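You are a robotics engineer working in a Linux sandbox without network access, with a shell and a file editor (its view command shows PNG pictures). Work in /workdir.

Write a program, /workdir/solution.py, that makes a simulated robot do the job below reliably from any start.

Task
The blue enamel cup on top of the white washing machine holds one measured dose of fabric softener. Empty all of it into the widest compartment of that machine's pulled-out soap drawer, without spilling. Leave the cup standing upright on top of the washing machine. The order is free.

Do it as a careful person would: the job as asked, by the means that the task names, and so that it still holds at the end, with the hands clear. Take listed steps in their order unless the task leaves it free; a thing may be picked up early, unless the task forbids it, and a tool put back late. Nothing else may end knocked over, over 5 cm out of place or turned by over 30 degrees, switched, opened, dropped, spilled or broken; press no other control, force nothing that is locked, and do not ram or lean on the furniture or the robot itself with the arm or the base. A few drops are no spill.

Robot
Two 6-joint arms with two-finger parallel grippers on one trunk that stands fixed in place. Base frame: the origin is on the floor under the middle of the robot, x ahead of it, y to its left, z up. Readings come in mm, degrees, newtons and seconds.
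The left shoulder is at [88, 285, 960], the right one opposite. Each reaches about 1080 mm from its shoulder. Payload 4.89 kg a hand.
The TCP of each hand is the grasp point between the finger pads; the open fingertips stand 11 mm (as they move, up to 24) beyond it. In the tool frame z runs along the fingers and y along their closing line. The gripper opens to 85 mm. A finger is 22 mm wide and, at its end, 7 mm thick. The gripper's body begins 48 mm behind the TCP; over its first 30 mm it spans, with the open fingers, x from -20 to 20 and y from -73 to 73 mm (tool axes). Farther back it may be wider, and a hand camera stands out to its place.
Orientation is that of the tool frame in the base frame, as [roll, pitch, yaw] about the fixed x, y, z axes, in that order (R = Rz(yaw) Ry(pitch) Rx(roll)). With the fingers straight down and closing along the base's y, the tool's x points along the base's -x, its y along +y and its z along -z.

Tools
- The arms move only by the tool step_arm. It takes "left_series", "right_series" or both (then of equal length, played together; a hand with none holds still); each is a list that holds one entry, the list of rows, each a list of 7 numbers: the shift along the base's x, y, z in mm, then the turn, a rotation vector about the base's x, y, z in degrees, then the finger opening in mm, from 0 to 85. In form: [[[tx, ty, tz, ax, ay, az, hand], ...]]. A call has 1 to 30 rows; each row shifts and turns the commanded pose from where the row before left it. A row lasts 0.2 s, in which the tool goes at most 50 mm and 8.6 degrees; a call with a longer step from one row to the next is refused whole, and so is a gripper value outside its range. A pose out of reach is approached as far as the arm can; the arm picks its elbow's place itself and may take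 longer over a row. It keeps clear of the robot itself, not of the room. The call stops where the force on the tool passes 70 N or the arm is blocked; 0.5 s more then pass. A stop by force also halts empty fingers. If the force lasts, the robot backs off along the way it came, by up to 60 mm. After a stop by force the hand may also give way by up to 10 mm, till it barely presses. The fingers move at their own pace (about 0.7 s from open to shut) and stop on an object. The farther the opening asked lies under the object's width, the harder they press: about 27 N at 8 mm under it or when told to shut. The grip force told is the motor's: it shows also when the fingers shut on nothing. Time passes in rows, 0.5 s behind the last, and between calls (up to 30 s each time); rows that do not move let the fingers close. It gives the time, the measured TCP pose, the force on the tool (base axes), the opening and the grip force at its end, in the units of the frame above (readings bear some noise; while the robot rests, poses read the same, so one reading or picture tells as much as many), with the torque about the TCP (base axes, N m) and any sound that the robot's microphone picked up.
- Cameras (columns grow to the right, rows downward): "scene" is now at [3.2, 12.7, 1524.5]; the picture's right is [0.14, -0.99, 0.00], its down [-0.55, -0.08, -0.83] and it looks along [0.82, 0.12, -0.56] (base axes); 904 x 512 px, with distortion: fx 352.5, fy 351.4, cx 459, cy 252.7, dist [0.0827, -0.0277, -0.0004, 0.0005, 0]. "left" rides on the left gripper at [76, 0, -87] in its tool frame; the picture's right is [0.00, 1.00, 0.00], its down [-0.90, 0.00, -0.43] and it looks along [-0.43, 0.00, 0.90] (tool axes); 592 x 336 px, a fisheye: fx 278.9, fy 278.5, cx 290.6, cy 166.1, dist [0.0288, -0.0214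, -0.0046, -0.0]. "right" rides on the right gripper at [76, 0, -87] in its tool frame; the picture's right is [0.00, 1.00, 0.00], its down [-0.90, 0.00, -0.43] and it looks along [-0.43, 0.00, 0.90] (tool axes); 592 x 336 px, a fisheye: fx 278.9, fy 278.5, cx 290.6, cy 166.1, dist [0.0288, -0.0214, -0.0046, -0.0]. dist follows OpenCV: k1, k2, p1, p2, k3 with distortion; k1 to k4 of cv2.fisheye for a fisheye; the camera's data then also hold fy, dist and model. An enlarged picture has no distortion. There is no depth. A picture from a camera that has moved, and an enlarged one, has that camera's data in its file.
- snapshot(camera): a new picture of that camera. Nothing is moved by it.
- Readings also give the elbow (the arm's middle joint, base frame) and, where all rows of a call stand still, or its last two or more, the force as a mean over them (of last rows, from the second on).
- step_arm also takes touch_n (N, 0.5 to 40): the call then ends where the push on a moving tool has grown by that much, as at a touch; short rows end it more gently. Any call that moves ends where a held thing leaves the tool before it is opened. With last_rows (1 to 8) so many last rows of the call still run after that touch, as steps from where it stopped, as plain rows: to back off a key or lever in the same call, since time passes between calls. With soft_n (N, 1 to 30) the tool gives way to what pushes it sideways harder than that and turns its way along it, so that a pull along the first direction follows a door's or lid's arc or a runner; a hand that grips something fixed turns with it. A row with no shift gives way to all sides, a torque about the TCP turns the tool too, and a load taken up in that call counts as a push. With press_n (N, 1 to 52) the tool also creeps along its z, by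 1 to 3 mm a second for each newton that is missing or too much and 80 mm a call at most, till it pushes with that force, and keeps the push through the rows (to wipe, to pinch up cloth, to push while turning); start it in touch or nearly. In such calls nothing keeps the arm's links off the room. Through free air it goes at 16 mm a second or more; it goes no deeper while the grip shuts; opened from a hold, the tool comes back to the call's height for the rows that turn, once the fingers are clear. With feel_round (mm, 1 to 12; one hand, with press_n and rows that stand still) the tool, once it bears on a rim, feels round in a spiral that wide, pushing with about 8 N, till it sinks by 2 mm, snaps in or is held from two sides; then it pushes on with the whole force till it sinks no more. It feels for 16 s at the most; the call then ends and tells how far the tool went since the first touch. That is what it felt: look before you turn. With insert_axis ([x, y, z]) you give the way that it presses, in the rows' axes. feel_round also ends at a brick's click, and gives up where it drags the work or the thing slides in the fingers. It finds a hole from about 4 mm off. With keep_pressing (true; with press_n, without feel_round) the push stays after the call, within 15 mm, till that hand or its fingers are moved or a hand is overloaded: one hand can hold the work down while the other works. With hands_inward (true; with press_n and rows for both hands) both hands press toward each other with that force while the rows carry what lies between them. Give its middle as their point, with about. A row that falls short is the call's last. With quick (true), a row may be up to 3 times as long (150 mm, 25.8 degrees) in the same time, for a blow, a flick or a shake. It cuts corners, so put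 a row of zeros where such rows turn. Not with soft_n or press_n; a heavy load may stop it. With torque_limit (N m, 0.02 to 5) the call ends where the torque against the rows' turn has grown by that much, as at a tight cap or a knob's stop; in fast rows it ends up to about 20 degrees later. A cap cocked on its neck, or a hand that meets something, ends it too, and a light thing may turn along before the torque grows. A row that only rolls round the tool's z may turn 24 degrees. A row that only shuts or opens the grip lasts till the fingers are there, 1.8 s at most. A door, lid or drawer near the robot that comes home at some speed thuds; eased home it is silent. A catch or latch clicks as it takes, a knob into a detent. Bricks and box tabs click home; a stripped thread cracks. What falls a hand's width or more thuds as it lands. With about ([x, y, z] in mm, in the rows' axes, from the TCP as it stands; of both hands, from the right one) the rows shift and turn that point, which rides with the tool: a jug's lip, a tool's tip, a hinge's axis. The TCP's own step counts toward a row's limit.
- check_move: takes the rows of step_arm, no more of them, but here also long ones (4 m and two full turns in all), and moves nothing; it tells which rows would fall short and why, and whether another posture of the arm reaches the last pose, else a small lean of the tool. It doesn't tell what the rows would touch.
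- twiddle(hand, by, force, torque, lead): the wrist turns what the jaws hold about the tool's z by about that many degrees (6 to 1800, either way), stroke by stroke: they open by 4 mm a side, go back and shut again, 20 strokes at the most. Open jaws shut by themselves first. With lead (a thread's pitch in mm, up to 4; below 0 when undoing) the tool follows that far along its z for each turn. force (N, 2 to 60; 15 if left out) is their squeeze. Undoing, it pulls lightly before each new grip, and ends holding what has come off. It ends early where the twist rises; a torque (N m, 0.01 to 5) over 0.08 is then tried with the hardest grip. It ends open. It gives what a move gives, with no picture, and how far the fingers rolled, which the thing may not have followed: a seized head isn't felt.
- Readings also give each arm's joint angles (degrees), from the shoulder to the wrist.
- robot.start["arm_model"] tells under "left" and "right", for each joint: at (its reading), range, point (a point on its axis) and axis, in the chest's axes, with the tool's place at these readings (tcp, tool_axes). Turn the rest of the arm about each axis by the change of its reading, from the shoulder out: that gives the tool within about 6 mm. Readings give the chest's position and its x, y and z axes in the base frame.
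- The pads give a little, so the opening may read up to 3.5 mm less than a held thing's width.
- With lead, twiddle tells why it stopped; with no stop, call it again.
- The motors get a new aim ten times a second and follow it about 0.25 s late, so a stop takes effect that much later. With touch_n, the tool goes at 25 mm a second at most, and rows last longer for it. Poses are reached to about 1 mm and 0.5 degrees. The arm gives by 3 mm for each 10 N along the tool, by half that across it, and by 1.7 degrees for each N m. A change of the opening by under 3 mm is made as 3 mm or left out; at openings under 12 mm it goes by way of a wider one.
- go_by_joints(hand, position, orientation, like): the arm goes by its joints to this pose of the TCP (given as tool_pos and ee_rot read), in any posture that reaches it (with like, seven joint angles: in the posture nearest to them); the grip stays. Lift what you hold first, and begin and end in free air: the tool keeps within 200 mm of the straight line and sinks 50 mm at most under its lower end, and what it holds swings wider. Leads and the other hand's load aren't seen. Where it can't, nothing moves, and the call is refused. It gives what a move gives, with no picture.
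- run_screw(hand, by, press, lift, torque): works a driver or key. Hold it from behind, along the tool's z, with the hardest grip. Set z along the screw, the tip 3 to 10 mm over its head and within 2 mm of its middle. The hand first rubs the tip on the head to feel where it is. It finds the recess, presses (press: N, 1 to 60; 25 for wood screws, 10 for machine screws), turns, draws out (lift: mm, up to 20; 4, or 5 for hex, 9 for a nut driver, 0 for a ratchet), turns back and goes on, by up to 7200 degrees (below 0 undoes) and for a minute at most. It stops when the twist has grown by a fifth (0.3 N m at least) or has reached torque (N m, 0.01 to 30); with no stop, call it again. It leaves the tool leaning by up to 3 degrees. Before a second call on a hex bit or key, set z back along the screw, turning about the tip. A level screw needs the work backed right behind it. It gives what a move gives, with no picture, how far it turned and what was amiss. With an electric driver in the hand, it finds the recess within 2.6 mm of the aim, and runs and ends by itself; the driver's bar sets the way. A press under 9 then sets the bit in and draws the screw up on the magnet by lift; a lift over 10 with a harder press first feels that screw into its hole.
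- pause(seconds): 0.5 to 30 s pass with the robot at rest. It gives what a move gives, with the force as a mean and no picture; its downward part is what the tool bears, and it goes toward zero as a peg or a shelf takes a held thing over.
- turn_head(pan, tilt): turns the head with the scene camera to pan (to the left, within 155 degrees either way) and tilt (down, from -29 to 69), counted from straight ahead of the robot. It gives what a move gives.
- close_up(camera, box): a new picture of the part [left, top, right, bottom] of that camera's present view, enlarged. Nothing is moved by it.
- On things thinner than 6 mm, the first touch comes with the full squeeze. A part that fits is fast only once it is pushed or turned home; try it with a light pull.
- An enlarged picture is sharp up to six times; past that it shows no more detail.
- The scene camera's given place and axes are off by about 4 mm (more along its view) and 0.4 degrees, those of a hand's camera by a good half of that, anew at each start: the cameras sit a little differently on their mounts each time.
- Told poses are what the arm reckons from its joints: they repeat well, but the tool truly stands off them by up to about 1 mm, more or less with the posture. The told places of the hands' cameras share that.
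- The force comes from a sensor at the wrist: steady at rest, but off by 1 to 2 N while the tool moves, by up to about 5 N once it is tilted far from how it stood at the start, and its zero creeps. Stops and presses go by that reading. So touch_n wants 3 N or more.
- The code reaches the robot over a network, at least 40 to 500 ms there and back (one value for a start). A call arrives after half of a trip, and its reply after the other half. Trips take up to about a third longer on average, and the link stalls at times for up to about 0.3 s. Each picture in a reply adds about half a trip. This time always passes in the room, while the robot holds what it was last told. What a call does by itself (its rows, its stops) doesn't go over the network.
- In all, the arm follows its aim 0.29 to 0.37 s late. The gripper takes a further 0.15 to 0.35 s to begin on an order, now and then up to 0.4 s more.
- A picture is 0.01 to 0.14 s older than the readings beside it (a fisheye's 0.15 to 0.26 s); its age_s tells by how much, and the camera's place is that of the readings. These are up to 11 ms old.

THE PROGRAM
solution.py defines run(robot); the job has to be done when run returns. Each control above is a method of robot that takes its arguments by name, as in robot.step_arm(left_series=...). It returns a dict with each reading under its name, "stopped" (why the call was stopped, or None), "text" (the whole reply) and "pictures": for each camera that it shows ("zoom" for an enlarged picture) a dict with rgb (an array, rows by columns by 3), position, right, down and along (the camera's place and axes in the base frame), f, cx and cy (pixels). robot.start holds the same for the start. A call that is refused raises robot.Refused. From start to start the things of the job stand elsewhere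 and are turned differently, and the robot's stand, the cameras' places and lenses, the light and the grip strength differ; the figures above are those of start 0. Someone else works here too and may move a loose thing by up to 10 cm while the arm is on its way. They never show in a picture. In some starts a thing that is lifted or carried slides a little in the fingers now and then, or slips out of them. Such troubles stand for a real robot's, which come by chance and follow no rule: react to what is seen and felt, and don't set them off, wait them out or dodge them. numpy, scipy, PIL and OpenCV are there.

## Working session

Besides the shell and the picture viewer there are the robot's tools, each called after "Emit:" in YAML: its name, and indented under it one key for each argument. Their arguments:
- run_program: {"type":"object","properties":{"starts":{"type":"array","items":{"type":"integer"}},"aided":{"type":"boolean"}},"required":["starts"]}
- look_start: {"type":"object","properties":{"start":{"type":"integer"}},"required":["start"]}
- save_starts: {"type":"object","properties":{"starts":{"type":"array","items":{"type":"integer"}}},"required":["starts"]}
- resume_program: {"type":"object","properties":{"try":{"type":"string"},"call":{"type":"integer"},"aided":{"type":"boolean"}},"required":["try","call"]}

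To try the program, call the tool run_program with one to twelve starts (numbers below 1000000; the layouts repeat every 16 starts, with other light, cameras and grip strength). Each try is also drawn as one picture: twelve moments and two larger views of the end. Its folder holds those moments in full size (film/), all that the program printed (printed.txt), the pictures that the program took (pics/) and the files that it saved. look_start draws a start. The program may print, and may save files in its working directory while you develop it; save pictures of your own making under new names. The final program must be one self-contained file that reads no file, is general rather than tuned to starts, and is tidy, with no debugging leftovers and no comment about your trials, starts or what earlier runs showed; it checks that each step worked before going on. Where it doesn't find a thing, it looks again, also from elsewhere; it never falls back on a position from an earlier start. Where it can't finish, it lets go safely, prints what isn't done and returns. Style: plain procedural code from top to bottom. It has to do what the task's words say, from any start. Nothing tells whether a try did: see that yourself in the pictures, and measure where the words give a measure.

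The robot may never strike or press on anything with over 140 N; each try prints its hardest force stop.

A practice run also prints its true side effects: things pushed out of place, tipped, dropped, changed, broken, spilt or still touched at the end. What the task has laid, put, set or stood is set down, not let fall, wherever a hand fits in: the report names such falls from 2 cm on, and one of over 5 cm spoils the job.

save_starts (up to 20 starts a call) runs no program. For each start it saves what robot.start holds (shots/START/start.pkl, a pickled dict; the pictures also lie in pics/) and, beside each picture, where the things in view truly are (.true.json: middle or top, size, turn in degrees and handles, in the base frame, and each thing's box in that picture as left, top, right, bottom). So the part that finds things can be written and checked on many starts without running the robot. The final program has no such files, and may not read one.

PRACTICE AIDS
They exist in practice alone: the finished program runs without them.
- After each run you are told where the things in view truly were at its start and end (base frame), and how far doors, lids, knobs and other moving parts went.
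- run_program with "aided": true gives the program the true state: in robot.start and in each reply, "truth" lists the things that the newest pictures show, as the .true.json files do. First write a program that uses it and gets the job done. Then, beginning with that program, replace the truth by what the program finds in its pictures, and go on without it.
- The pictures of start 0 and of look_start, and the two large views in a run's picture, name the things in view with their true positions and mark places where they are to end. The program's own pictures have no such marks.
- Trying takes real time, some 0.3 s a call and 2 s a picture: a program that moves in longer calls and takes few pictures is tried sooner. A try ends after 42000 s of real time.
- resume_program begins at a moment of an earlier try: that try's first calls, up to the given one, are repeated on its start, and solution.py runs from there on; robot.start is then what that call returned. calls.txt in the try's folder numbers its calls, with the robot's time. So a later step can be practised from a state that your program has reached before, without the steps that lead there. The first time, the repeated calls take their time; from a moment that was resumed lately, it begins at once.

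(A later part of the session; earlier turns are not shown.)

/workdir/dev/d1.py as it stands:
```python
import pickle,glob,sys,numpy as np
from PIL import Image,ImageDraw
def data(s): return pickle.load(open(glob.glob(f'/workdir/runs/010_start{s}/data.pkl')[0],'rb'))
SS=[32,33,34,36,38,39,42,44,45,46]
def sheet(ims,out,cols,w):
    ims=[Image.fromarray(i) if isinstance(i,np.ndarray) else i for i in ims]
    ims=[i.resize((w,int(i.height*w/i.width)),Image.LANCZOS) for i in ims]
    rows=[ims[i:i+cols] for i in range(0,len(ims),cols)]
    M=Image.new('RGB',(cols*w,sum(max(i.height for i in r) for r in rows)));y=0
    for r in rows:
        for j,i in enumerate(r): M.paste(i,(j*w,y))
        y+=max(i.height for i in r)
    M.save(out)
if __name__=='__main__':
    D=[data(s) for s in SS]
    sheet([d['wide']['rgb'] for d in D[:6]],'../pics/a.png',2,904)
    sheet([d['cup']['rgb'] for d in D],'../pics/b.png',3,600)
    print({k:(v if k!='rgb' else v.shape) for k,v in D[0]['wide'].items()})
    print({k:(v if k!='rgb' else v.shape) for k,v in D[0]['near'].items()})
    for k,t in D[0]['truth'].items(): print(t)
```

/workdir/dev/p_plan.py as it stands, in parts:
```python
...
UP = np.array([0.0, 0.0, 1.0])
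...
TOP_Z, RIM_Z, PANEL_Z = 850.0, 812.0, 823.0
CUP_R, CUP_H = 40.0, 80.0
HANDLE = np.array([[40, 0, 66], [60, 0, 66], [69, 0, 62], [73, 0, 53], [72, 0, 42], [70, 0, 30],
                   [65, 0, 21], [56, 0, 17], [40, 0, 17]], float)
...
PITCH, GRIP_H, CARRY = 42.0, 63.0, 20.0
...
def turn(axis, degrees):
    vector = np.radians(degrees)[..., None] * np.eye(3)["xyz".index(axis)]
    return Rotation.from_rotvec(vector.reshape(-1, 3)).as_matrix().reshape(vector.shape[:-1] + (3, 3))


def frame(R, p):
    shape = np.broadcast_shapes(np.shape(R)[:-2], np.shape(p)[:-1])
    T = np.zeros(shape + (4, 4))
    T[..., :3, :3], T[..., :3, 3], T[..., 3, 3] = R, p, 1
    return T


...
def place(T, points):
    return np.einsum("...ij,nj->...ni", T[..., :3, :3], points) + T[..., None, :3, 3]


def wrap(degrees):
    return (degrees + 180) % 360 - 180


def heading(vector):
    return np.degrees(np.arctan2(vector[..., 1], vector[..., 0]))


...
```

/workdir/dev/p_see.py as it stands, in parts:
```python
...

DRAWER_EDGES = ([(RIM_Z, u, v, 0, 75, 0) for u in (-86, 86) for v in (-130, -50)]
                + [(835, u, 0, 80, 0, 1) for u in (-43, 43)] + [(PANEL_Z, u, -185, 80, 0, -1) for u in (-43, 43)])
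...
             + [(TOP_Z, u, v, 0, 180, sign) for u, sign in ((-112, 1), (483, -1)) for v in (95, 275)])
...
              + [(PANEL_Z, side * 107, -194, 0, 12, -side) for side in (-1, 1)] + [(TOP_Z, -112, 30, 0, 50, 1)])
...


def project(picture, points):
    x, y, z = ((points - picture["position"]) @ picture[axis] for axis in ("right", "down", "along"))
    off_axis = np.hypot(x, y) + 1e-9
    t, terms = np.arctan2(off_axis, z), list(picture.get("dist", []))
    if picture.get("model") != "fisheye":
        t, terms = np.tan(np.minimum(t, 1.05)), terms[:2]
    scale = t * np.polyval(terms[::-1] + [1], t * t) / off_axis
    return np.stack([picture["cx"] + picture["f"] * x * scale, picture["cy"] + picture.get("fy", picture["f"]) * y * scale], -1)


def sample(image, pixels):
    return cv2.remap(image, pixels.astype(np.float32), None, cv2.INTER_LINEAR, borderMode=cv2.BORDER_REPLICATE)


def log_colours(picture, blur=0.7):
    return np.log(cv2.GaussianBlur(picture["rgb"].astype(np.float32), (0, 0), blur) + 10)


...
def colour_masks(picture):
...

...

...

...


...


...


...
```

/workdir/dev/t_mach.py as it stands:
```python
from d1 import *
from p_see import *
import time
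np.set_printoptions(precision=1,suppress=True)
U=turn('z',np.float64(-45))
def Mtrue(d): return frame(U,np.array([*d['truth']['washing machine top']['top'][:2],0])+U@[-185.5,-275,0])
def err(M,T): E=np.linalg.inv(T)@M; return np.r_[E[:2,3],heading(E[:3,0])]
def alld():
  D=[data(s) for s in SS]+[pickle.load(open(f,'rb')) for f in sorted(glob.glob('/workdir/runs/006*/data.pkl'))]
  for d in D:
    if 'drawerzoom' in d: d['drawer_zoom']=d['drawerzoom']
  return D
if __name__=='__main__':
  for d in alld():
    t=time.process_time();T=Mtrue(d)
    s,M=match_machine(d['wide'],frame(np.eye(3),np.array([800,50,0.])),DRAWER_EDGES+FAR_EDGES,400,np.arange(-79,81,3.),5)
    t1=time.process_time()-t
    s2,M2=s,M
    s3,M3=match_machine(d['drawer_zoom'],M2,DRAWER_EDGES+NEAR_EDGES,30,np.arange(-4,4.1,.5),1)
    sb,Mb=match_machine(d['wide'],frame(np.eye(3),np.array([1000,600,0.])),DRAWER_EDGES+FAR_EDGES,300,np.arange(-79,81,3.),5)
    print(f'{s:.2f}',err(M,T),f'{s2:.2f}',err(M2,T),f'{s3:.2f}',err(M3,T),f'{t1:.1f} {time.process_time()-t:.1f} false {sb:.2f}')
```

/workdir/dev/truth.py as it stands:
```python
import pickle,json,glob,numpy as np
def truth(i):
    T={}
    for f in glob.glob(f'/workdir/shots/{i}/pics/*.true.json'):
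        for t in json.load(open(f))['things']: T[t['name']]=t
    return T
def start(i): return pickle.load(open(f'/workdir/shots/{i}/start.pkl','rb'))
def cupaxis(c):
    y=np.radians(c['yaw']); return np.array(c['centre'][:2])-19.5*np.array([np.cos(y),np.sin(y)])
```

View /workdir/pics/a.png

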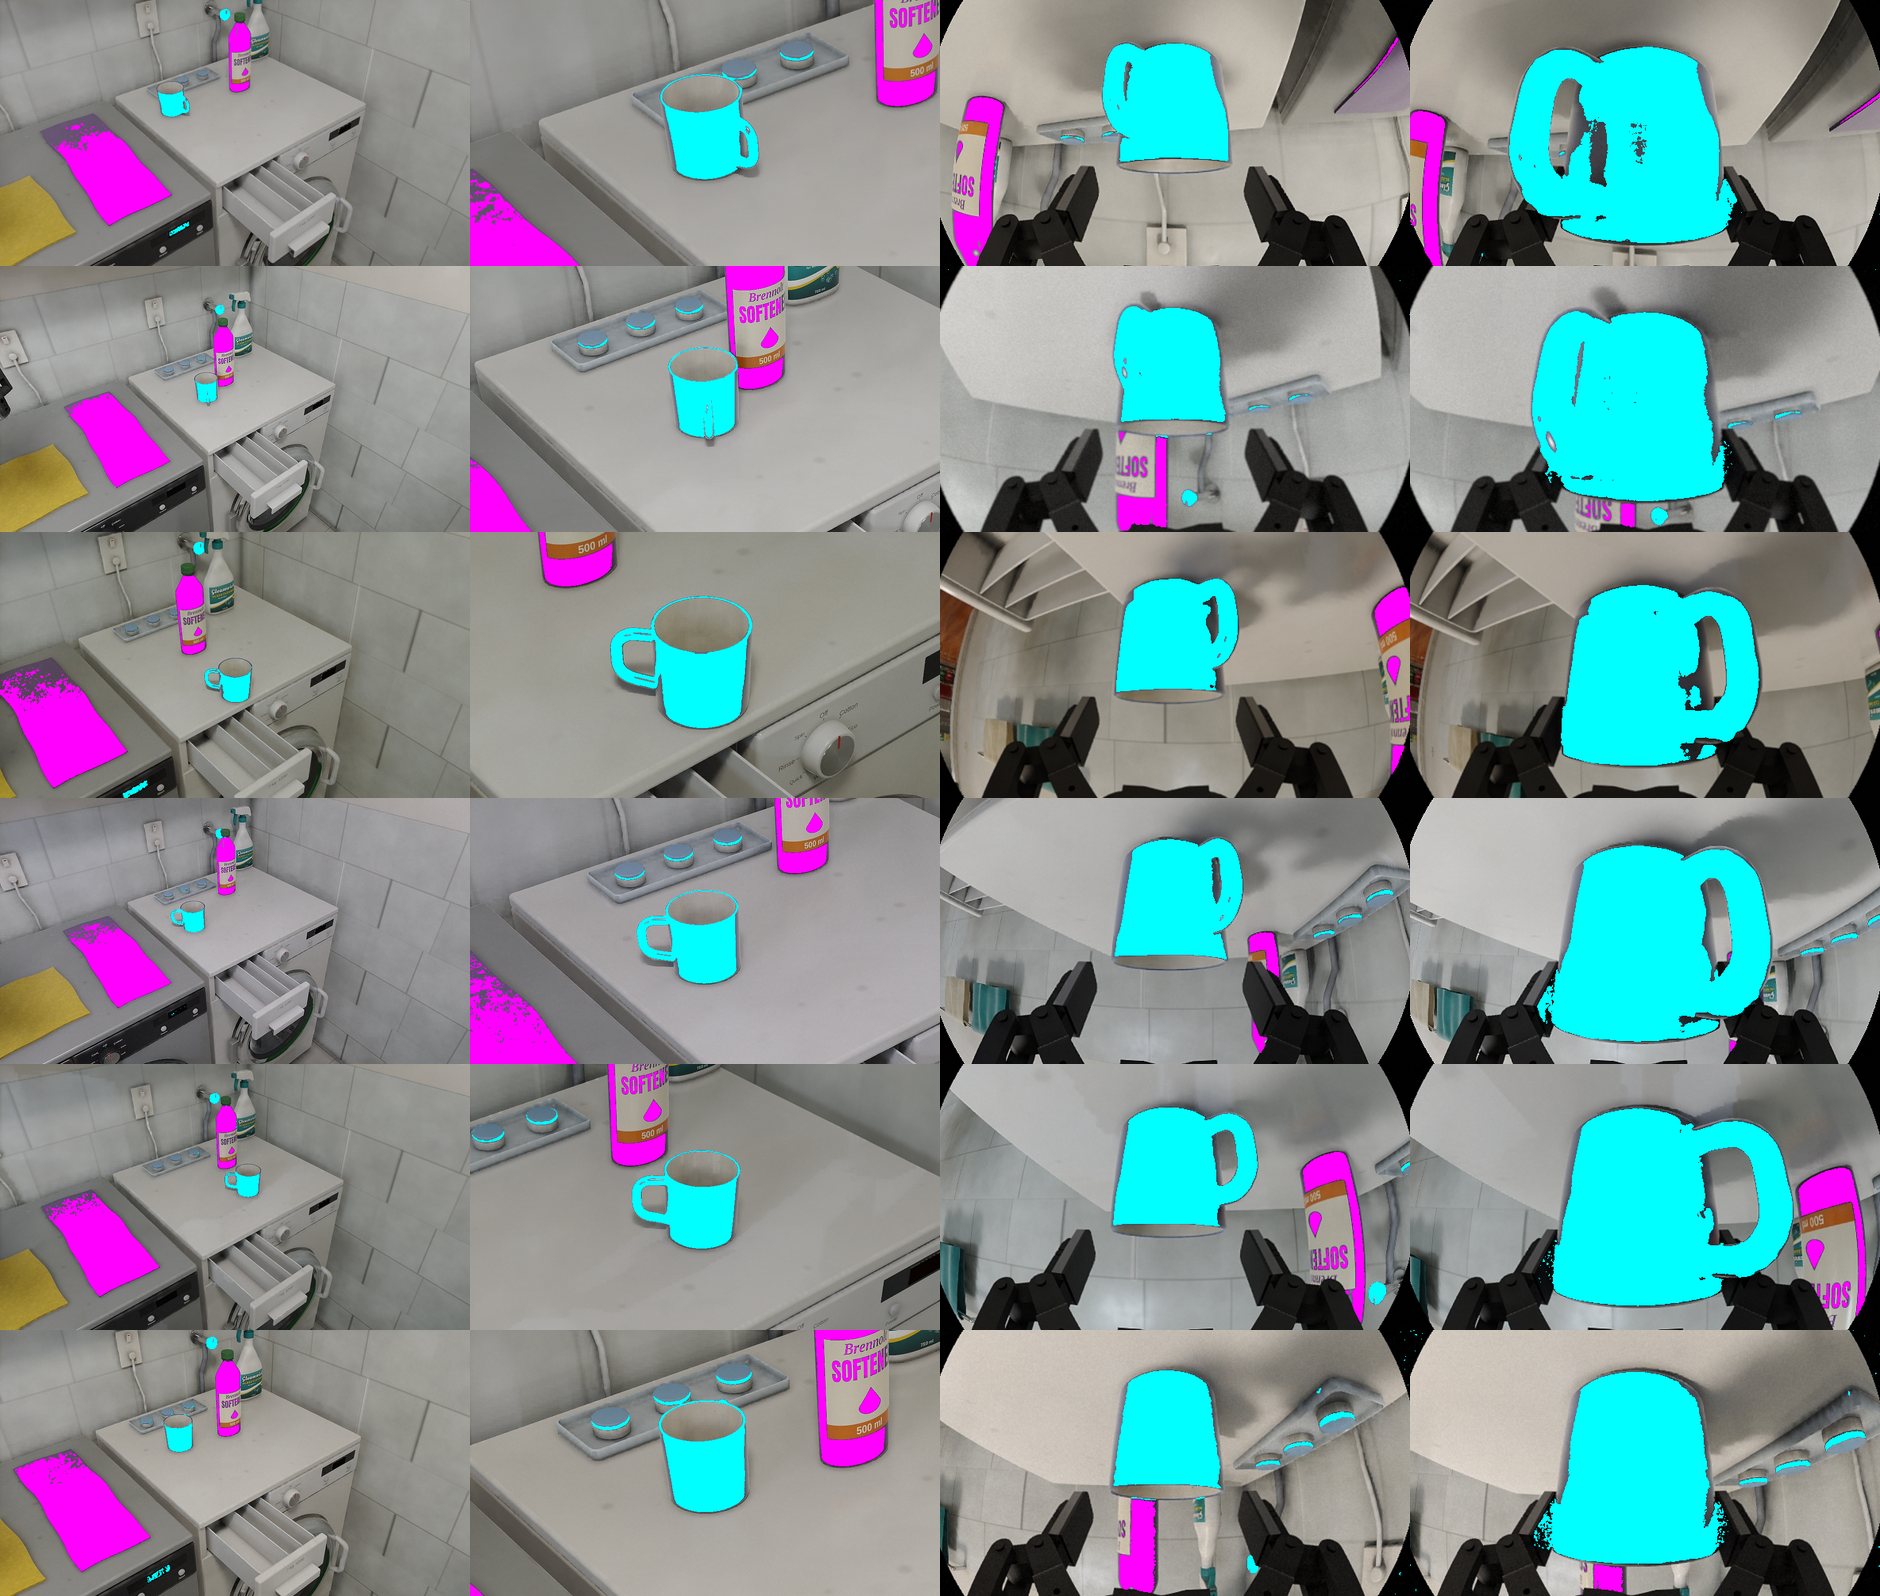

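```bash
cd /workdir/dev; python - <<'E'
s=open('p_see.py').read()
a=s.index('DRAWER_EDGES');b=s.index('def project')
s=s[:a]+'''DRAWER_EDGES = ([(RIM_Z, u, v, 0, 75, 0) for u in (-86, 86) for v in (-130, -50)]
                + [(835, u, 0, 80, 0, 1) for u in (-43, 43)] + [(PANEL_Z, u, -185, 80, 0, -1) for u in (-43, 43)])
FAR_EDGES = ([(835, u, 0, 170, 0, 1) for u in (200, 380)] + [(TOP_Z, u, 550, 150, 0, -1) for u in (-30, 200)]
             + [(TOP_Z, u, v, 0, 180, sign) for u, sign in ((-112, 1), (483, -1)) for v in (95, 275)])
NEAR_EDGES = ([(RIM_Z, side * 88, v, 0, 75, -side) for side in (-1, 1) for v in (-130, -50)]
              + [(PANEL_Z, side * 107, -194, 0, 12, -side) for side in (-1, 1)] + [(TOP_Z, -112, 30, 0, 50, 1)])
FINGER = np.array([[11, 49.5, -8], [11, 49.5, 11], [11, 42.5, 11], [-11, 42.5, 11], [-11, 42.5, -20]], float)


'''+s[b:]
s+='''

def fit_outline(picture, outline, spread, searches):
    red = log_colours(picture)[..., 0]
    red = np.exp(red / 2)
    change = np.zeros(len(spread))
    for search in searches:
        pixels = project(picture, outline(change))
        tangents = np.gradient(pixels, axis=1).reshape(-1, 2)
        normals = tangents[:, ::-1] * [1, -1] / (np.linalg.norm(tangents, axis=1, keepdims=True) + 1e-9)
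        pixels, offsets = pixels.reshape(-1, 2), np.arange(-search - 1, search + 1.1, 0.25)
        profiles = sample(red, pixels[:, None] + offsets[:, None] * normals[:, None])
        rises = (profiles[:, 8:] - profiles[:, :-8]) * np.exp(-0.5 * (offsets[4:-4] / search) ** 2)
        edges = pixels + offsets[4:-4][rises.argmax(1), None] * normals
        weights = np.clip(rises.max(1) - 0.3, 0, 1)

        def misses(c):
            return ((project(picture, outline(c)).reshape(-1, 2) - edges) * normals).sum(1)

        for _ in range(3):
            miss = misses(change)
            slopes = np.stack([(misses(change + 0.01 * e) - miss) / 0.01 for e in np.eye(len(spread))], 1)
            trust = weights / (1 + (miss / (0.25 * search)) ** 2) / 4
            change = change - np.linalg.solve(slopes.T @ (trust[:, None] * slopes) + np.diag(spread ** -2.0),
                                              slopes.T @ (trust * miss) + change / spread ** 2)
    return change, np.mean((np.abs(misses(change)) < 0.5 * search) & (weights > 0.1))


def cup_outline(cup, eye):
    x, y, z = (eye - cup[:3, 3]) @ cup[:3, :3]
    s = np.linspace(0.06, 0.94, 24)
    facing, half = np.arctan2(y, x), np.arccos(CUP_R / max(np.hypot(x, y), CUP_R + 1))
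    angles = facing + half * np.stack([2 * s - 1, 1 + 0 * s, 1 - 2 * s, -1 + 0 * s])
    radii = np.array([[CUP_R], [CUP_R], [CUP_R - 2.5 * np.clip((z - CUP_H) / 10, 0, 1)], [CUP_R]])
    points = np.stack([radii * np.cos(angles), radii * np.sin(angles), CUP_H * np.stack([0 * s, s, 1 + 0 * s, 1 - s])], -1)
    return points[:, ::-1] @ cup[:3, :3].T + cup[:3, 3]


def nudged(cup, change):
    R = Rotation.from_rotvec([change[3], change[4], 0], degrees=True).as_matrix()
    return cup @ frame(R, change[:3] + GRIP_H * (UP - R @ UP))


def fit_cup(picture, cup, spread, search):
    pixels_per_mm = picture["f"] / np.linalg.norm(cup[:3, 3] + 40 * UP - picture["position"])
    searches = np.maximum(pixels_per_mm * search * np.array([1, 0.6, 0.3, 0.15, 0]), 2.5)
    change, share = fit_outline(picture, lambda c: cup_outline(nudged(cup, c), picture["position"]), np.array(spread, float), searches)
    return nudged(cup, change), share


def finger_outline(tool, model=FINGER):
    s = np.linspace(0.15, 0.85, 12)[:, None]
    edges = model[:-1, None] * (1 - s) + model[1:, None] * s
    return np.concatenate([edges[:, ::-1], edges * [1, -1, 1]]) @ tool[:3, :3].T + tool[:3, 3]


def search_top(picture, machine, mask, radius, heights):
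    us, vs = np.meshgrid(np.arange(-100, 475, 5.0), np.arange(10, 540, 5.0))
    spots = place(machine, np.stack([us.ravel(), vs.ravel(), TOP_Z + 0 * us.ravel()], -1))
    towards = (picture["position"] - spots) * [1, 1, 0]
    towards /= np.linalg.norm(towards, axis=1, keepdims=True)
    across = np.cross(UP, towards)
    mask = np.pad(mask[1:-1, 1:-1], 1)

    def seen(pattern):
        a, t, h = np.array(pattern).T[..., None]
        return sample(mask, project(picture, spots[:, None] + radius * (a * across[:, None] + t * towards[:, None]) + h * UP)).mean(1)

    wall = seen([(a, np.sqrt(1 - a * a), h) for a in (-0.8, -0.4, 0, 0.4, 0.8) for h in heights])
    beside = seen([(a, 0, h) for a in (-1.25, 1.25) for h in heights])
    before = seen([(a, 1.3, 0) for a in (-0.5, -0.25, 0, 0.25, 0.5)])
    return spots, wall - 0.5 * beside - 0.5 * before
'''
open('p_see.py','w').write(s)
s=open('t_mach.py').read()
s=s.replace("DRAWER_EDGES+TOP_EDGES","DRAWER_EDGES+FAR_EDGES").replace("M2,DRAWER_EDGES,","M2,DRAWER_EDGES+NEAR_EDGES,")
open('t_mach.py','w').write(s)
E
cat > t_fing.py <<'E'
from t_mach import *
from truth import start
np.set_printoptions(precision=2,suppress=True)
R=[];ims=[]
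for i in range(32):
    s=start(i)
    for h in ('left','right'):
        p=s['pictures'][h];T=frame(Rotation.from_euler('xyz',s[h+'_ee_rot'],degrees=True).as_matrix(),np.array(s[h+'_tool_pos']))
        c,sh=fit_outline(p,lambda c:finger_outline(T@frame(np.eye(3),c)),np.array([5,5,5.]),[14,8,4,2.5])
        R.append([*c,sh])
        if len(ims)<6:
            im=cv2.resize(p['rgb'],None,fx=4,fy=4,interpolation=cv2.INTER_CUBIC);im=(255*(im/255)**.6).astype(np.uint8)
            for q in project(p,finger_outline(T@frame(np.eye(3),c))).reshape(-1,2): cv2.circle(im,tuple(np.round(q*4+1.5).astype(int).tolist()),1,(255,0,0),-1)
            ims.append(im[760:1200,440:1900])
R=np.array(R);print(R[:12]);print(R.mean(0),R.std(0),R.min(0))
sheet(ims[:4],'../pics/a.png',1,1460)
E
python t_fing.py
```

```text
[[ 0.39  0.01  3.47  0.57]
 [-0.31  0.54  0.49  0.66]
 [ 1.49 -1.59 -4.73  0.48]
 [-2.77  3.07 -0.61  0.69]
 [-0.22 -0.43 -1.48  0.46]
 [-2.13 -0.28  1.84  0.66]
 [-2.51 -1.71  3.24  0.53]
 [-1.36  0.21  0.57  0.6 ]
 [-0.18 -2.16  2.08  0.64]
 [-0.38  1.03 -6.99  0.58]
 [-2.65 -1.37 -1.36  0.45]
 [ 0.92  0.35 -4.97  0.67]]
[-0.58 -0.33 -1.38  0.56] [1.78 1.36 3.08 0.09] [-6.24 -3.5  -8.11  0.34]
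```

View /workdir/pics/a.png

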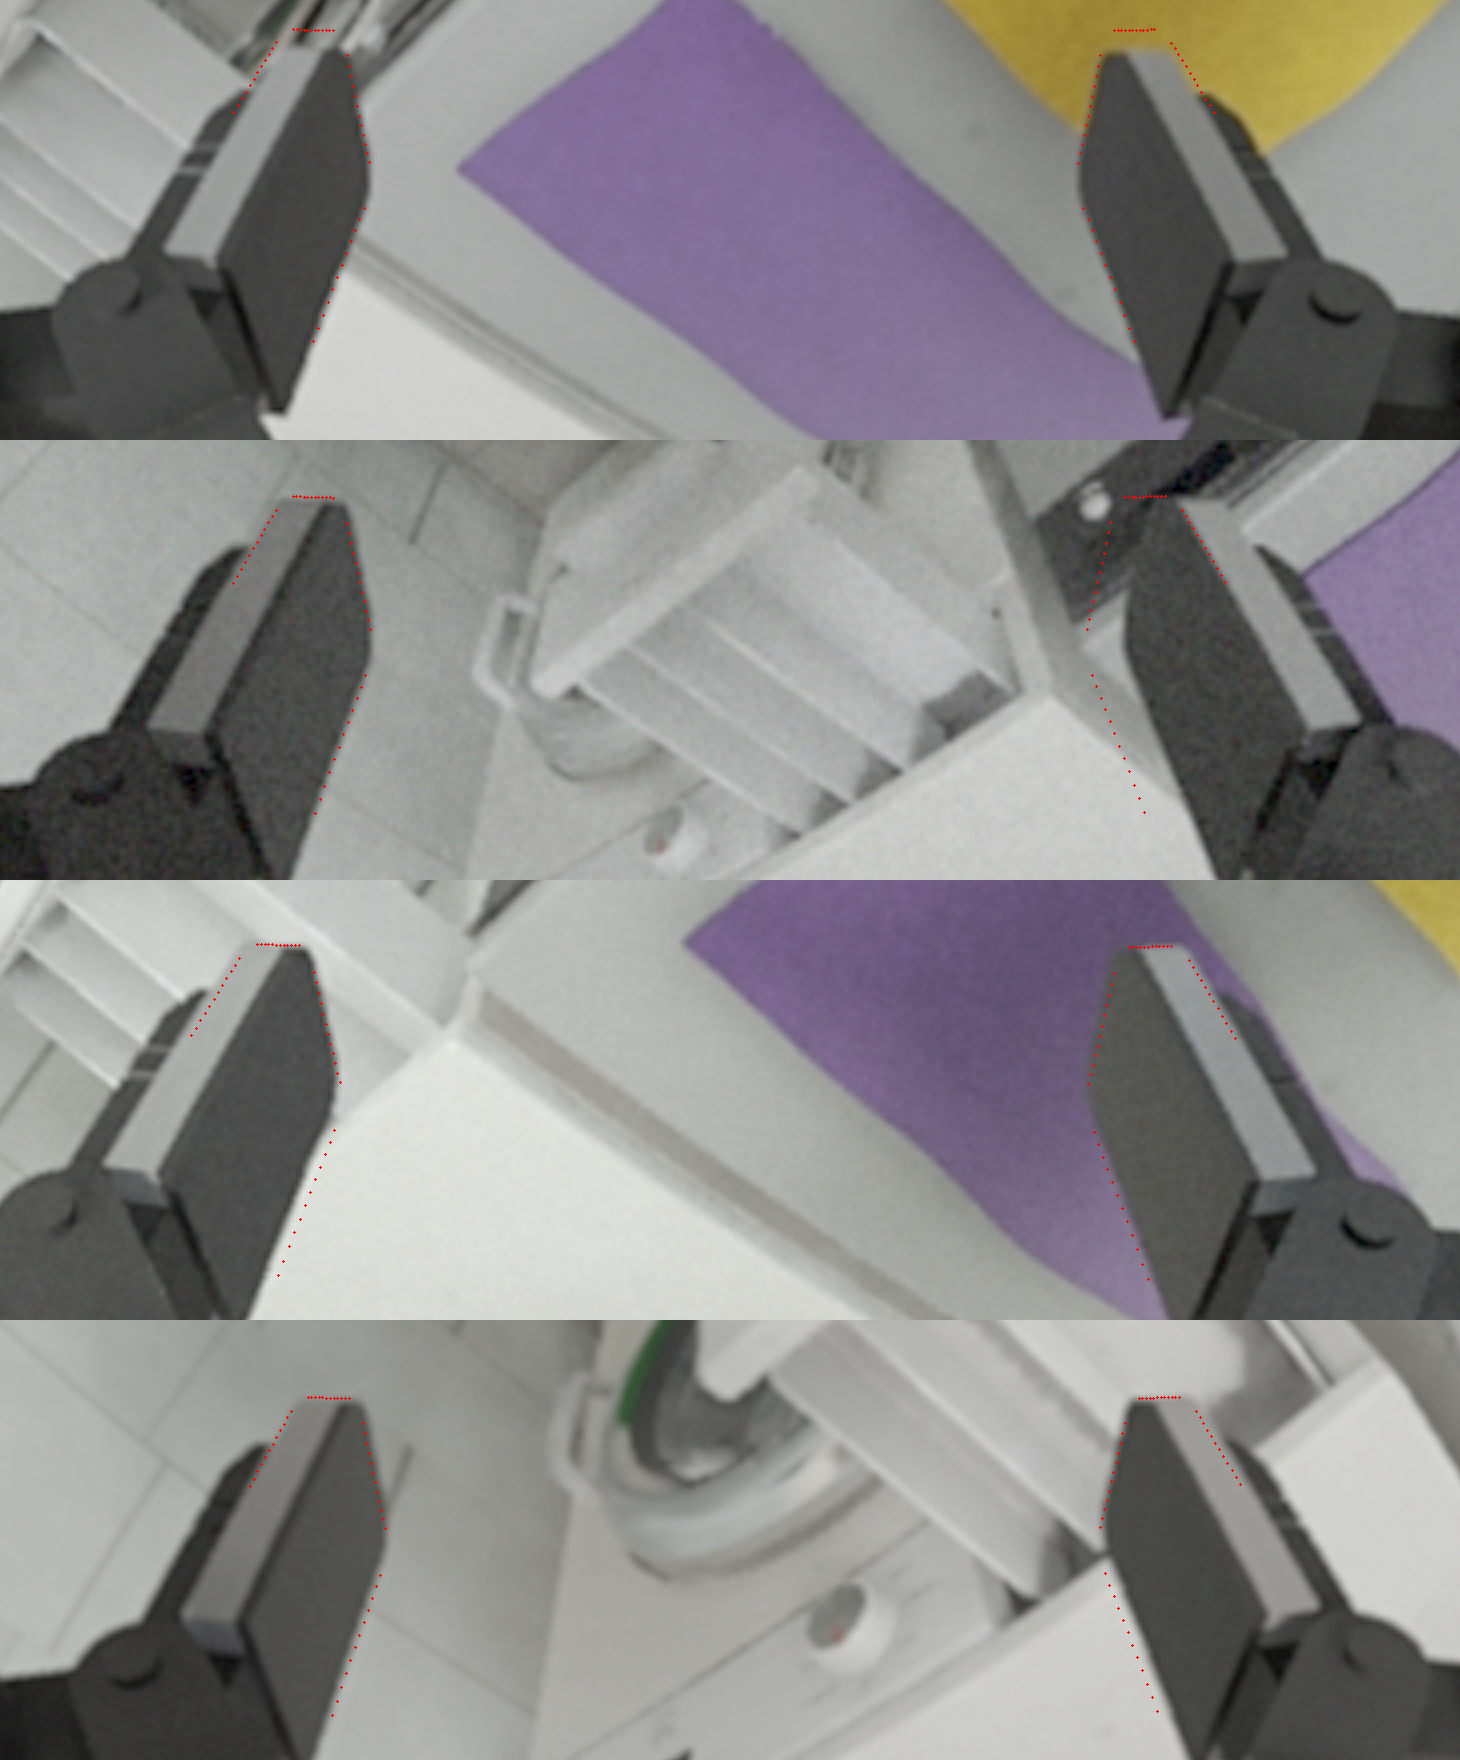

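```bash
cd /workdir/dev; python - <<'E'
s=open('p_see.py').read()
s=s.replace("FINGER = np.array([[11, 49.5, -8], [11, 49.5, 11], [11, 42.5, 11], [-11, 42.5, 11], [-11, 42.5, -20]], float)","FINGER = np.array([[11, 42.5, -24], [11, 42.5, 11], [-11, 42.5, 11], [-11, 42.5, -24]], float)")
s=s.replace('''    red = log_colours(picture)[..., 0]
    red = np.exp(red / 2)
''','''    red = np.exp(log_colours(picture)[..., 0] / 2)
''')
open('p_see.py','w').write(s)
E
cat > t_fing.py <<'E'
from t_mach import *
from truth import start
np.set_printoptions(precision=2,suppress=True)
P=[]
for d in [data(s) for s in SS]:
    for k in ('drawer','far','near'): P.append((d[k],d[k+'_tool']))
for i in range(32):
    s=start(i)
    for h in ('left','right'):
        P.append((s['pictures'][h],frame(Rotation.from_euler('xyz',s[h+'_ee_rot'],degrees=True).as_matrix(),np.array(s[h+'_tool_pos']))))
def model(c): return FINGER+np.array([[c[0],c[2],0],[c[0],c[3],c[1]],[-c[0],c[3],c[1]],[-c[0],c[2],0]])
R=[];ims=[]
for p,T in P:
        c,sh=fit_outline(p,lambda c:finger_outline(T@frame(np.eye(3),c)),np.array([5,5,5.]),[24,16,10,6,4,2.5])
        c2,sh2=fit_outline(p,lambda e:finger_outline(T@frame(np.eye(3),c+e[:3])@frame(Rotation.from_rotvec([0,0,e[6]],degrees=True).as_matrix(),np.zeros(3)),model([e[3],0,e[4],e[5]])),np.array([5,5,5.,3,3,.01,1]),[6,4,2.5])
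        R.append([*c,sh,*(c+c2[:3]),*c2[3:],sh2])
        im=cv2.resize(p['rgb'],None,fx=4,fy=4,interpolation=cv2.INTER_CUBIC);im=(255*(im/255)**.6).astype(np.uint8)
        for q in project(p,finger_outline(T@frame(np.eye(3),c))).reshape(-1,2): cv2.circle(im,tuple(np.round(q*4+1.5).astype(int).tolist()),1,(255,0,0),-1)
        ims.append(im[760:1200,440:1900])
R=np.array(R);print(R[:30]);print(np.median(R,0),R.std(0),R.min(0),sep='\n')
sheet(ims[0:12:3],'../pics/a.png',1,1100)
E
python t_fing.py
```

```text
[[ 2.11  0.92 -1.28  0.83  1.63  0.9  -1.23  0.84 -0.03 -0.    0.19  0.97]
 [ 2.11  0.61 -1.66  0.81  1.63  0.62 -1.62  0.87 -0.05 -0.    0.19  0.96]
 [ 2.    0.86 -1.52  0.85  1.52  0.84 -1.53  0.88 -0.07 -0.    0.17  0.96]
 [ 1.28  1.13  1.08  1.    1.09  1.13  1.16  0.53  0.01 -0.   -0.01  1.  ]
 [ 0.87  1.14  1.93  1.    0.64  1.15  1.97  0.57 -0.   -0.   -0.02  1.  ]
 [ 1.06  1.21  1.53  1.    0.94  1.21  1.62  0.51 -0.07 -0.   -0.05  0.99]
 [-4.96 -1.98  9.06  0.96 -5.48 -1.99  9.28  0.76  0.07 -0.    0.09  0.97]
 [-3.75 -1.99  9.1   0.96 -4.18 -1.98  9.29  0.8   0.04 -0.   -0.13  0.97]
 [-3.9  -2.24  8.71  0.94 -4.25 -2.18  8.88  0.81  0.01 -0.   -0.13  0.96]
 [ 3.37 -0.17  0.33  0.96  3.16 -0.13  0.37  0.7  -0.07 -0.   -0.12  0.97]
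 [ 3.79  0.09 -0.31  0.9   3.47  0.11 -0.24  0.77 -0.09 -0.   -0.15  0.96]
 [ 3.44 -0.25 -0.27  0.92  3.15 -0.21 -0.25  0.75 -0.02 -0.   -0.2   0.99]
 [ 1.91  4.89 -3.02  0.99  1.59  4.88 -3.17  0.6   0.   -0.   -0.19  1.  ]
 [ 2.15  5.52 -2.61  1.    1.73  5.53 -2.68  0.65  0.12 -0.   -0.05  1.  ]
 [ 1.92  5.38 -3.1   0.97  1.63  5.38 -3.18  0.62 -0.01 -0.   -0.06  0.99]
 [ 3.26 -1.45 -0.83  0.88  2.76 -1.48 -0.88  0.83  0.01 -0.   -0.12  0.96]
 [ 3.22 -0.57 -0.61  0.74  2.67 -0.57 -0.69  0.91 -0.07 -0.    0.02  0.96]
 [ 3.18 -0.88 -0.74  0.76  2.7  -0.91 -0.81  0.86 -0.08 -0.   -0.1   0.96]
 [-0.38  2.81  3.03  0.99 -0.86  2.83  3.13  0.71  0.15 -0.   -0.05  1.  ]
 [ 0.06  2.22  2.94  1.   -0.19  2.21  2.92  0.7  -0.09 -0.    0.05  0.97]
 [-0.03  2.2   2.87  1.   -0.3   2.21  2.91  0.68 -0.07 -0.    0.07  1.  ]
 [ 1.29 -1.5  -1.34  0.88  0.69 -1.51 -1.38  0.84  0.11 -0.   -0.03  0.97]
 [ 1.72 -1.28 -1.26  0.88  1.23 -1.25 -1.37  0.85  0.03 -0.    0.04  0.97]
 [ 1.73 -1.21 -1.6   0.86  1.21 -1.17 -1.63  0.87  0.03 -0.    0.08  0.96]
 [ 2.49 -0.53 -3.86  0.78  1.82 -0.51 -3.89  0.87  0.12 -0.   -0.29  0.94]
 [ 2.55 -1.56 -4.22  0.82  2.29 -1.57 -4.33  0.82 -0.06 -0.   -0.38  0.96]
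 [ 2.67 -1.45 -4.46  0.81  2.28 -1.46 -4.63  0.83  0.02 -0.   -0.27  0.94]
 [ 3.05 -2.86 -0.01  0.76  2.86 -2.81 -0.05  0.77  0.03 -0.   -0.38  0.97]
 [ 3.53 -3.06 -0.29  0.75  3.31 -2.98 -0.39  0.83  0.08 -0.   -0.32  0.96]
 [ 3.3  -2.88 -0.35  0.74  3.19 -2.82 -0.44  0.82 -0.08 -0.   -0.4   0.99]]
[ 2.04 -0.15 -0.78  0.88  1.63 -0.15 -0.83  0.77 -0.01 -0.   -0.    0.97]
[1.91 1.71 3.08 0.1  1.91 1.71 3.15 0.1  0.09 0.   0.17 0.05]
[-4.96 -3.06 -7.36  0.61 -5.48 -2.98 -7.46  0.51 -0.32 -0.   -0.4   0.78]
```

View /workdir/pics/a.png

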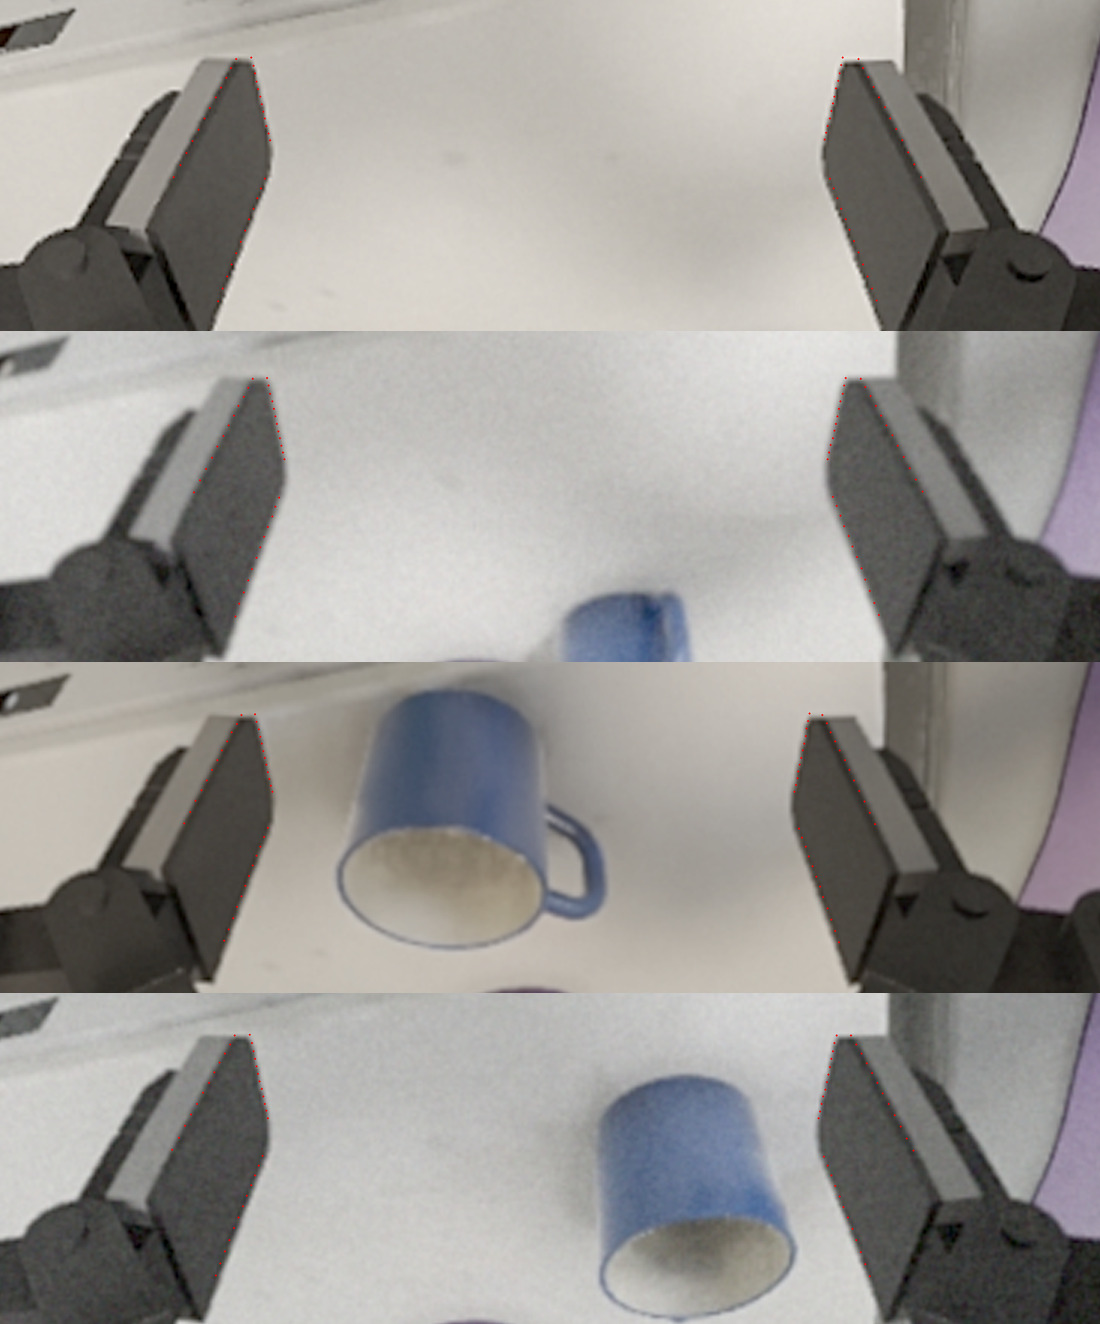

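```bash
cd /workdir/dev; python - <<'E'
s=open('p_see.py').read()
s=s.replace("[[11, 42.5, -24], [11, 42.5, 11], [-11, 42.5, 11], [-11, 42.5, -24]], float)","[[12.5, 43, -24], [12.5, 43, 11.5], [-11.2, 43, 11.5], [-11.2, 43, -24]])")
s+='''

def handle_scores(picture, cup, yaws):
    red = log_colours(picture)[..., 0]
    enamel, purple = colour_masks(picture)
    ring = turn("z", np.arange(0, 360, 5.0))[:, :, 0] * (CUP_R + 0.8)
    body = project(picture, place(cup, np.concatenate([ring - 0.8 * UP, ring + (CUP_H + 0.8) * UP])))
    evidence = np.where(enamel > 0, 1.0, np.where(purple > 0, 0, np.clip(2 * (np.percentile(red, 75) - red) - 1, -1, 0.3)))
    cv2.fillConvexPoly(evidence, cv2.convexHull(np.round(16 * body).astype(np.int32)), 0, shift=4)
    pixels_per_mm = picture["f"] / np.linalg.norm(cup[:3, 3] + 40 * UP - picture["position"])
    scores = []
    for line in project(picture, place(cup @ frame(turn("z", yaws), np.zeros(3)), HANDLE)):
        tube = cv2.polylines(np.zeros(red.shape, np.uint8), [np.round(16 * line).astype(np.int32)], False, 1, round(10 * pixels_per_mm), shift=4)
        scores.append(evidence[tube > 0].sum() / pixels_per_mm ** 2)
    return np.array(scores)
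'''
open('p_see.py','w').write(s)
E
cat > t_cup.py <<'E'
from t_mach import *
from truth import cupaxis
np.set_printoptions(precision=1,suppress=True,linewidth=200)
def ctrue(d): c=d['truth']['enamel cup'];return frame(turn('z',np.float64(c['yaw'])),np.array([*cupaxis(c),850]))
def calib(p,T):
    c,sh=fit_outline(p,lambda c:finger_outline(T@frame(np.eye(3),c)),np.array([5,5,5.]),[24,16,10,6,4,2.5])
    return T[:3,:3]@c,sh
def draw(p,cup):
    im=p['rgb'].copy()
    for q in project(p,np.r_[cup_outline(cup,p['position']).reshape(-1,3),place(cup,HANDLE)]): cv2.circle(im,tuple(np.round(q).astype(int).tolist()),1,(255,0,0),-1)
    return im
if __name__=='__main__':
  ims=[]
  for d in alld():
    C=ctrue(d);M=Mtrue(d);t=time.process_time()
    e,pu=colour_masks(d['wide'])
    sp,sc=search_top(d['wide'],M,e,CUP_R,(8,25,45,70));i=sc.argmax()
    far=np.linalg.norm(sp-sp[i],axis=1)>100
    sp2,sb=search_top(d['wide'],M,pu,33,(8,16,150,175));j=sb.argmax()
    cup=frame(np.eye(3),sp[i]);t1=time.process_time()-t
    cup,sh=fit_cup(d['cup'],cup,[10,10,2,.3,.3],10)
    yaws=np.arange(-180,180,3.);hs=handle_scores(d['cup'],cup,yaws);k=hs.argmax()
    b=[t for t in d.get('wide_truth',[])+d.get('far_truth',[]) if 'softener' in t['name']]
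    print(f'cup {sc[i]:.2f}/{sc[far].max():.2f}',sp[i]-C[:3,3],cup[:3,3]-C[:3,3],f'{sh:.2f} yaw {yaws[k]:.0f} err {wrap(yaws[k]-heading(C[:3,0])):.0f} {hs[k]:.0f}/{hs[abs(wrap(yaws-yaws[k]))>40].max():.0f} bottle {sb[j]:.2f}',(sp2[j]-b[0]['centre'])[:2] if b else '',f'{t1:.2f} {time.process_time()-t:.2f}')
    cup=cup@frame(turn('z',yaws[k]),np.zeros(3));ims.append(draw(d['cup'],cup)[100:420,250:650])
    if 'near' in d:
        o=[]
        for k,spread,srch in (('far',[10,10,2,.3,.3],12),('near',[5,5,2,.3,.3],5),('at',[10,10,10,10,10],6)):
            p=dict(d[k])
            if k!='at': off,fs=calib(p,d[k+'_tool']);offt=d[k+'_tool'][:3,:3].T@off
            p['position']=p['position']-d[k+'_tool'][:3,:3]@offt
            t=time.process_time();cup,sh=fit_cup(p,cup,spread,srch)
            T=d[k+'_tool'];y=T[:3,1];f=np.cross(y,UP);e=cup[:3,3]+63*cup[:3,2]-C[:3,3]-63*UP
            o+=[k,np.array([e@y,e@f,e[2],np.degrees(cup[:3,2]@y),np.degrees(cup[:3,2]@f)]),f'{sh:.2f}']
        print('     ',*o,f'{time.process_time()-t:.2f}')
  sheet(ims,'../pics/a.png',4,400)
E
python t_cup.py
```

```text
cup 0.94/0.25 [16.8  0.4  0. ] [11.5  0.5 -1. ] 0.53 yaw -126 err -1 314/7 bottle 1.00 [19.1  6. ] 0.15 0.24
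      far [ 2.4  8.1 -2.9  0.1 -0.2] 0.73 near [ 2.2  6.2 -0.4  0.3 -0.2] 0.73 at [ 2.6  4.   1.9  0.3 -0.1] 0.72 0.02
cup 0.96/0.17 [24.2  4.9  0. ] [17.5  3.1 -1.6] 0.57 yaw -165 err 1 0/-9 bottle 0.97 [27.7  0.6] 0.11 0.17
      far [-0.7  8.8 -3.6 -0.1 -0.2] 0.79 near [-0.6  7.  -1.4 -0.1 -0.2] 0.75 at [-1.2  4.6  1.  -1.   0.2] 0.64 0.01
cup 0.88/0.20 [14.4  7.   0. ] [ 8.1  3.2 -0.8] 0.44 yaw 93 err 3 675/-23 bottle 1.00 [5.2 8.9] 0.09 0.15
      far [ 0.3  3.  -2.2  0.1 -0.1] 0.62 near [ 0.1  5.9 -1.2  0.  -0.1] 0.76 at [ 0.6  3.3  1.4 -0.5 -1. ] 0.79 0.01
cup 0.85/0.08 [15.2  8.4  0. ] [11.7  5.5 -1.2] 0.36 yaw 30 err -2 13/-8 bottle 1.00 [17.6 10.7] 0.09 0.14
      far [-0.5  9.6 -3.   0.  -0.3] 0.93 near [-0.4  7.4 -0.6 -0.4 -0.2] 0.94 at [-0.7  5.4  2.  -0.7 -0.7] 0.82 0.01
cup 0.86/0.27 [-1.3  1.1  0. ] [ 2.   0.8 -0.8] 0.53 yaw -54 err 2 650/-2 bottle 1.00 [10.7  3.6] 0.08 0.14
      far [-0.3  9.1 -3.7 -0.2 -0.3] 0.89 near [-0.4  7.2 -1.9 -0.2 -0.2] 0.92 at [-1.2  4.5  0.1 -0.1 -0.3] 0.76 0.01
cup 0.90/0.19 [-2.8  4.6  0. ] [-6.  -1.3 -1. ] 0.50 yaw 105 err 4 638/-0 bottle 1.00 [-6.9  2.2] 0.09 0.14
      far [-0.5  7.6 -1.9 -0.1 -0.2] 0.75 near [-0.6  6.4  0.3  0.  -0.2] 0.61 at [-0.6  3.6  3.3 -0.4 -1.6] 0.71 0.01
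cup 1.00/0.10 [-11.3   2.5   0. ] [-16.3   3.   -0.6] 0.49 yaw 177 err 28 -3/-15 bottle 1.00 [-12.5   5.4] 0.10 0.17
      far [ 0.2  6.9 -2.3 -0.2 -0.1] 0.90 near [ 0.8  5.5 -0.2 -0.3 -0.1] 0.79 at [-1.2  4.1  1.7 -1.3 -0.5] 0.57 0.01
cup 0.97/0.16 [-2.1  6.5  0. ] [-4.2  5.6 -1.2] 0.40 yaw 96 err -1 691/-0 bottle 1.00 [-5.1  9. ] 0.09 0.15
      far [-0.5  7.5 -2.  -0.4 -0.2] 0.78 near [-0.4  5.6 -0.  -0.1 -0.2] 0.78 at [ 0.1  0.9  1.6  0.3 -0.9] 0.66 0.01
cup 0.91/0.09 [-2.2 13.3  0. ] [-3.8 12.3 -0.5] 0.36 yaw -180 err 154 -4/-21 bottle 1.00 [-5.4 16.9] 0.09 0.15
      far [-1.5  8.9 -1.5 -0.1 -0.1] 0.88 near [-1.2  7.   0.9  0.  -0.1] 0.84 at [-1.3  3.5  3.3 -0.1 -2. ] 0.77 0.02
cup 1.00/0.20 [22.9  5.1  0. ] [17.1  2.9 -1.5] 0.64 yaw 33 err 39 15/0 bottle 1.00 [17.4  3.8] 0.09 0.16
      far [-0.6  7.9 -2.4 -0.3 -0.2] 0.77 near [-0.8  6.8 -0.5 -0.3 -0.2] 0.89 at [-0.3  2.4  1.1 -0.7 -0.2] 0.59 0.02
cup 0.94/0.25 [20.3 -3.2  0. ] [ 9.6 -4.9 -1.4] 0.50 yaw -126 err -1 301/19 bottle 1.00  0.10 0.16
cup 0.88/0.15 [ 3. 12.  0.] [-5.7  7.9 -0.8] 0.43 yaw -165 err 1 0/-9 bottle 0.90  0.10 0.16
cup 0.85/0.10 [18.9 11.7  0. ] [13.7  8.5 -1.1] 0.49 yaw 30 err -1 -1/-7 bottle 1.00  0.09 0.15
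cup 0.81/0.11 [-8.1 -6.7  0. ] [-2.5 -9.   0.3] 0.49 yaw -18 err 4 -14/-27 bottle 1.00  0.09 0.15
cup 0.90/0.27 [12.9  8.1  0. ] [ 7.4  5.5 -1. ] 0.45 yaw -54 err 2 623/-0 bottle 1.00  0.09 0.15
cup 0.91/0.19 [4.3 4.6 0. ] [ 2.5 -0.6 -0.6] 0.46 yaw 105 err 4 664/0 bottle 1.00  0.10 0.17
```

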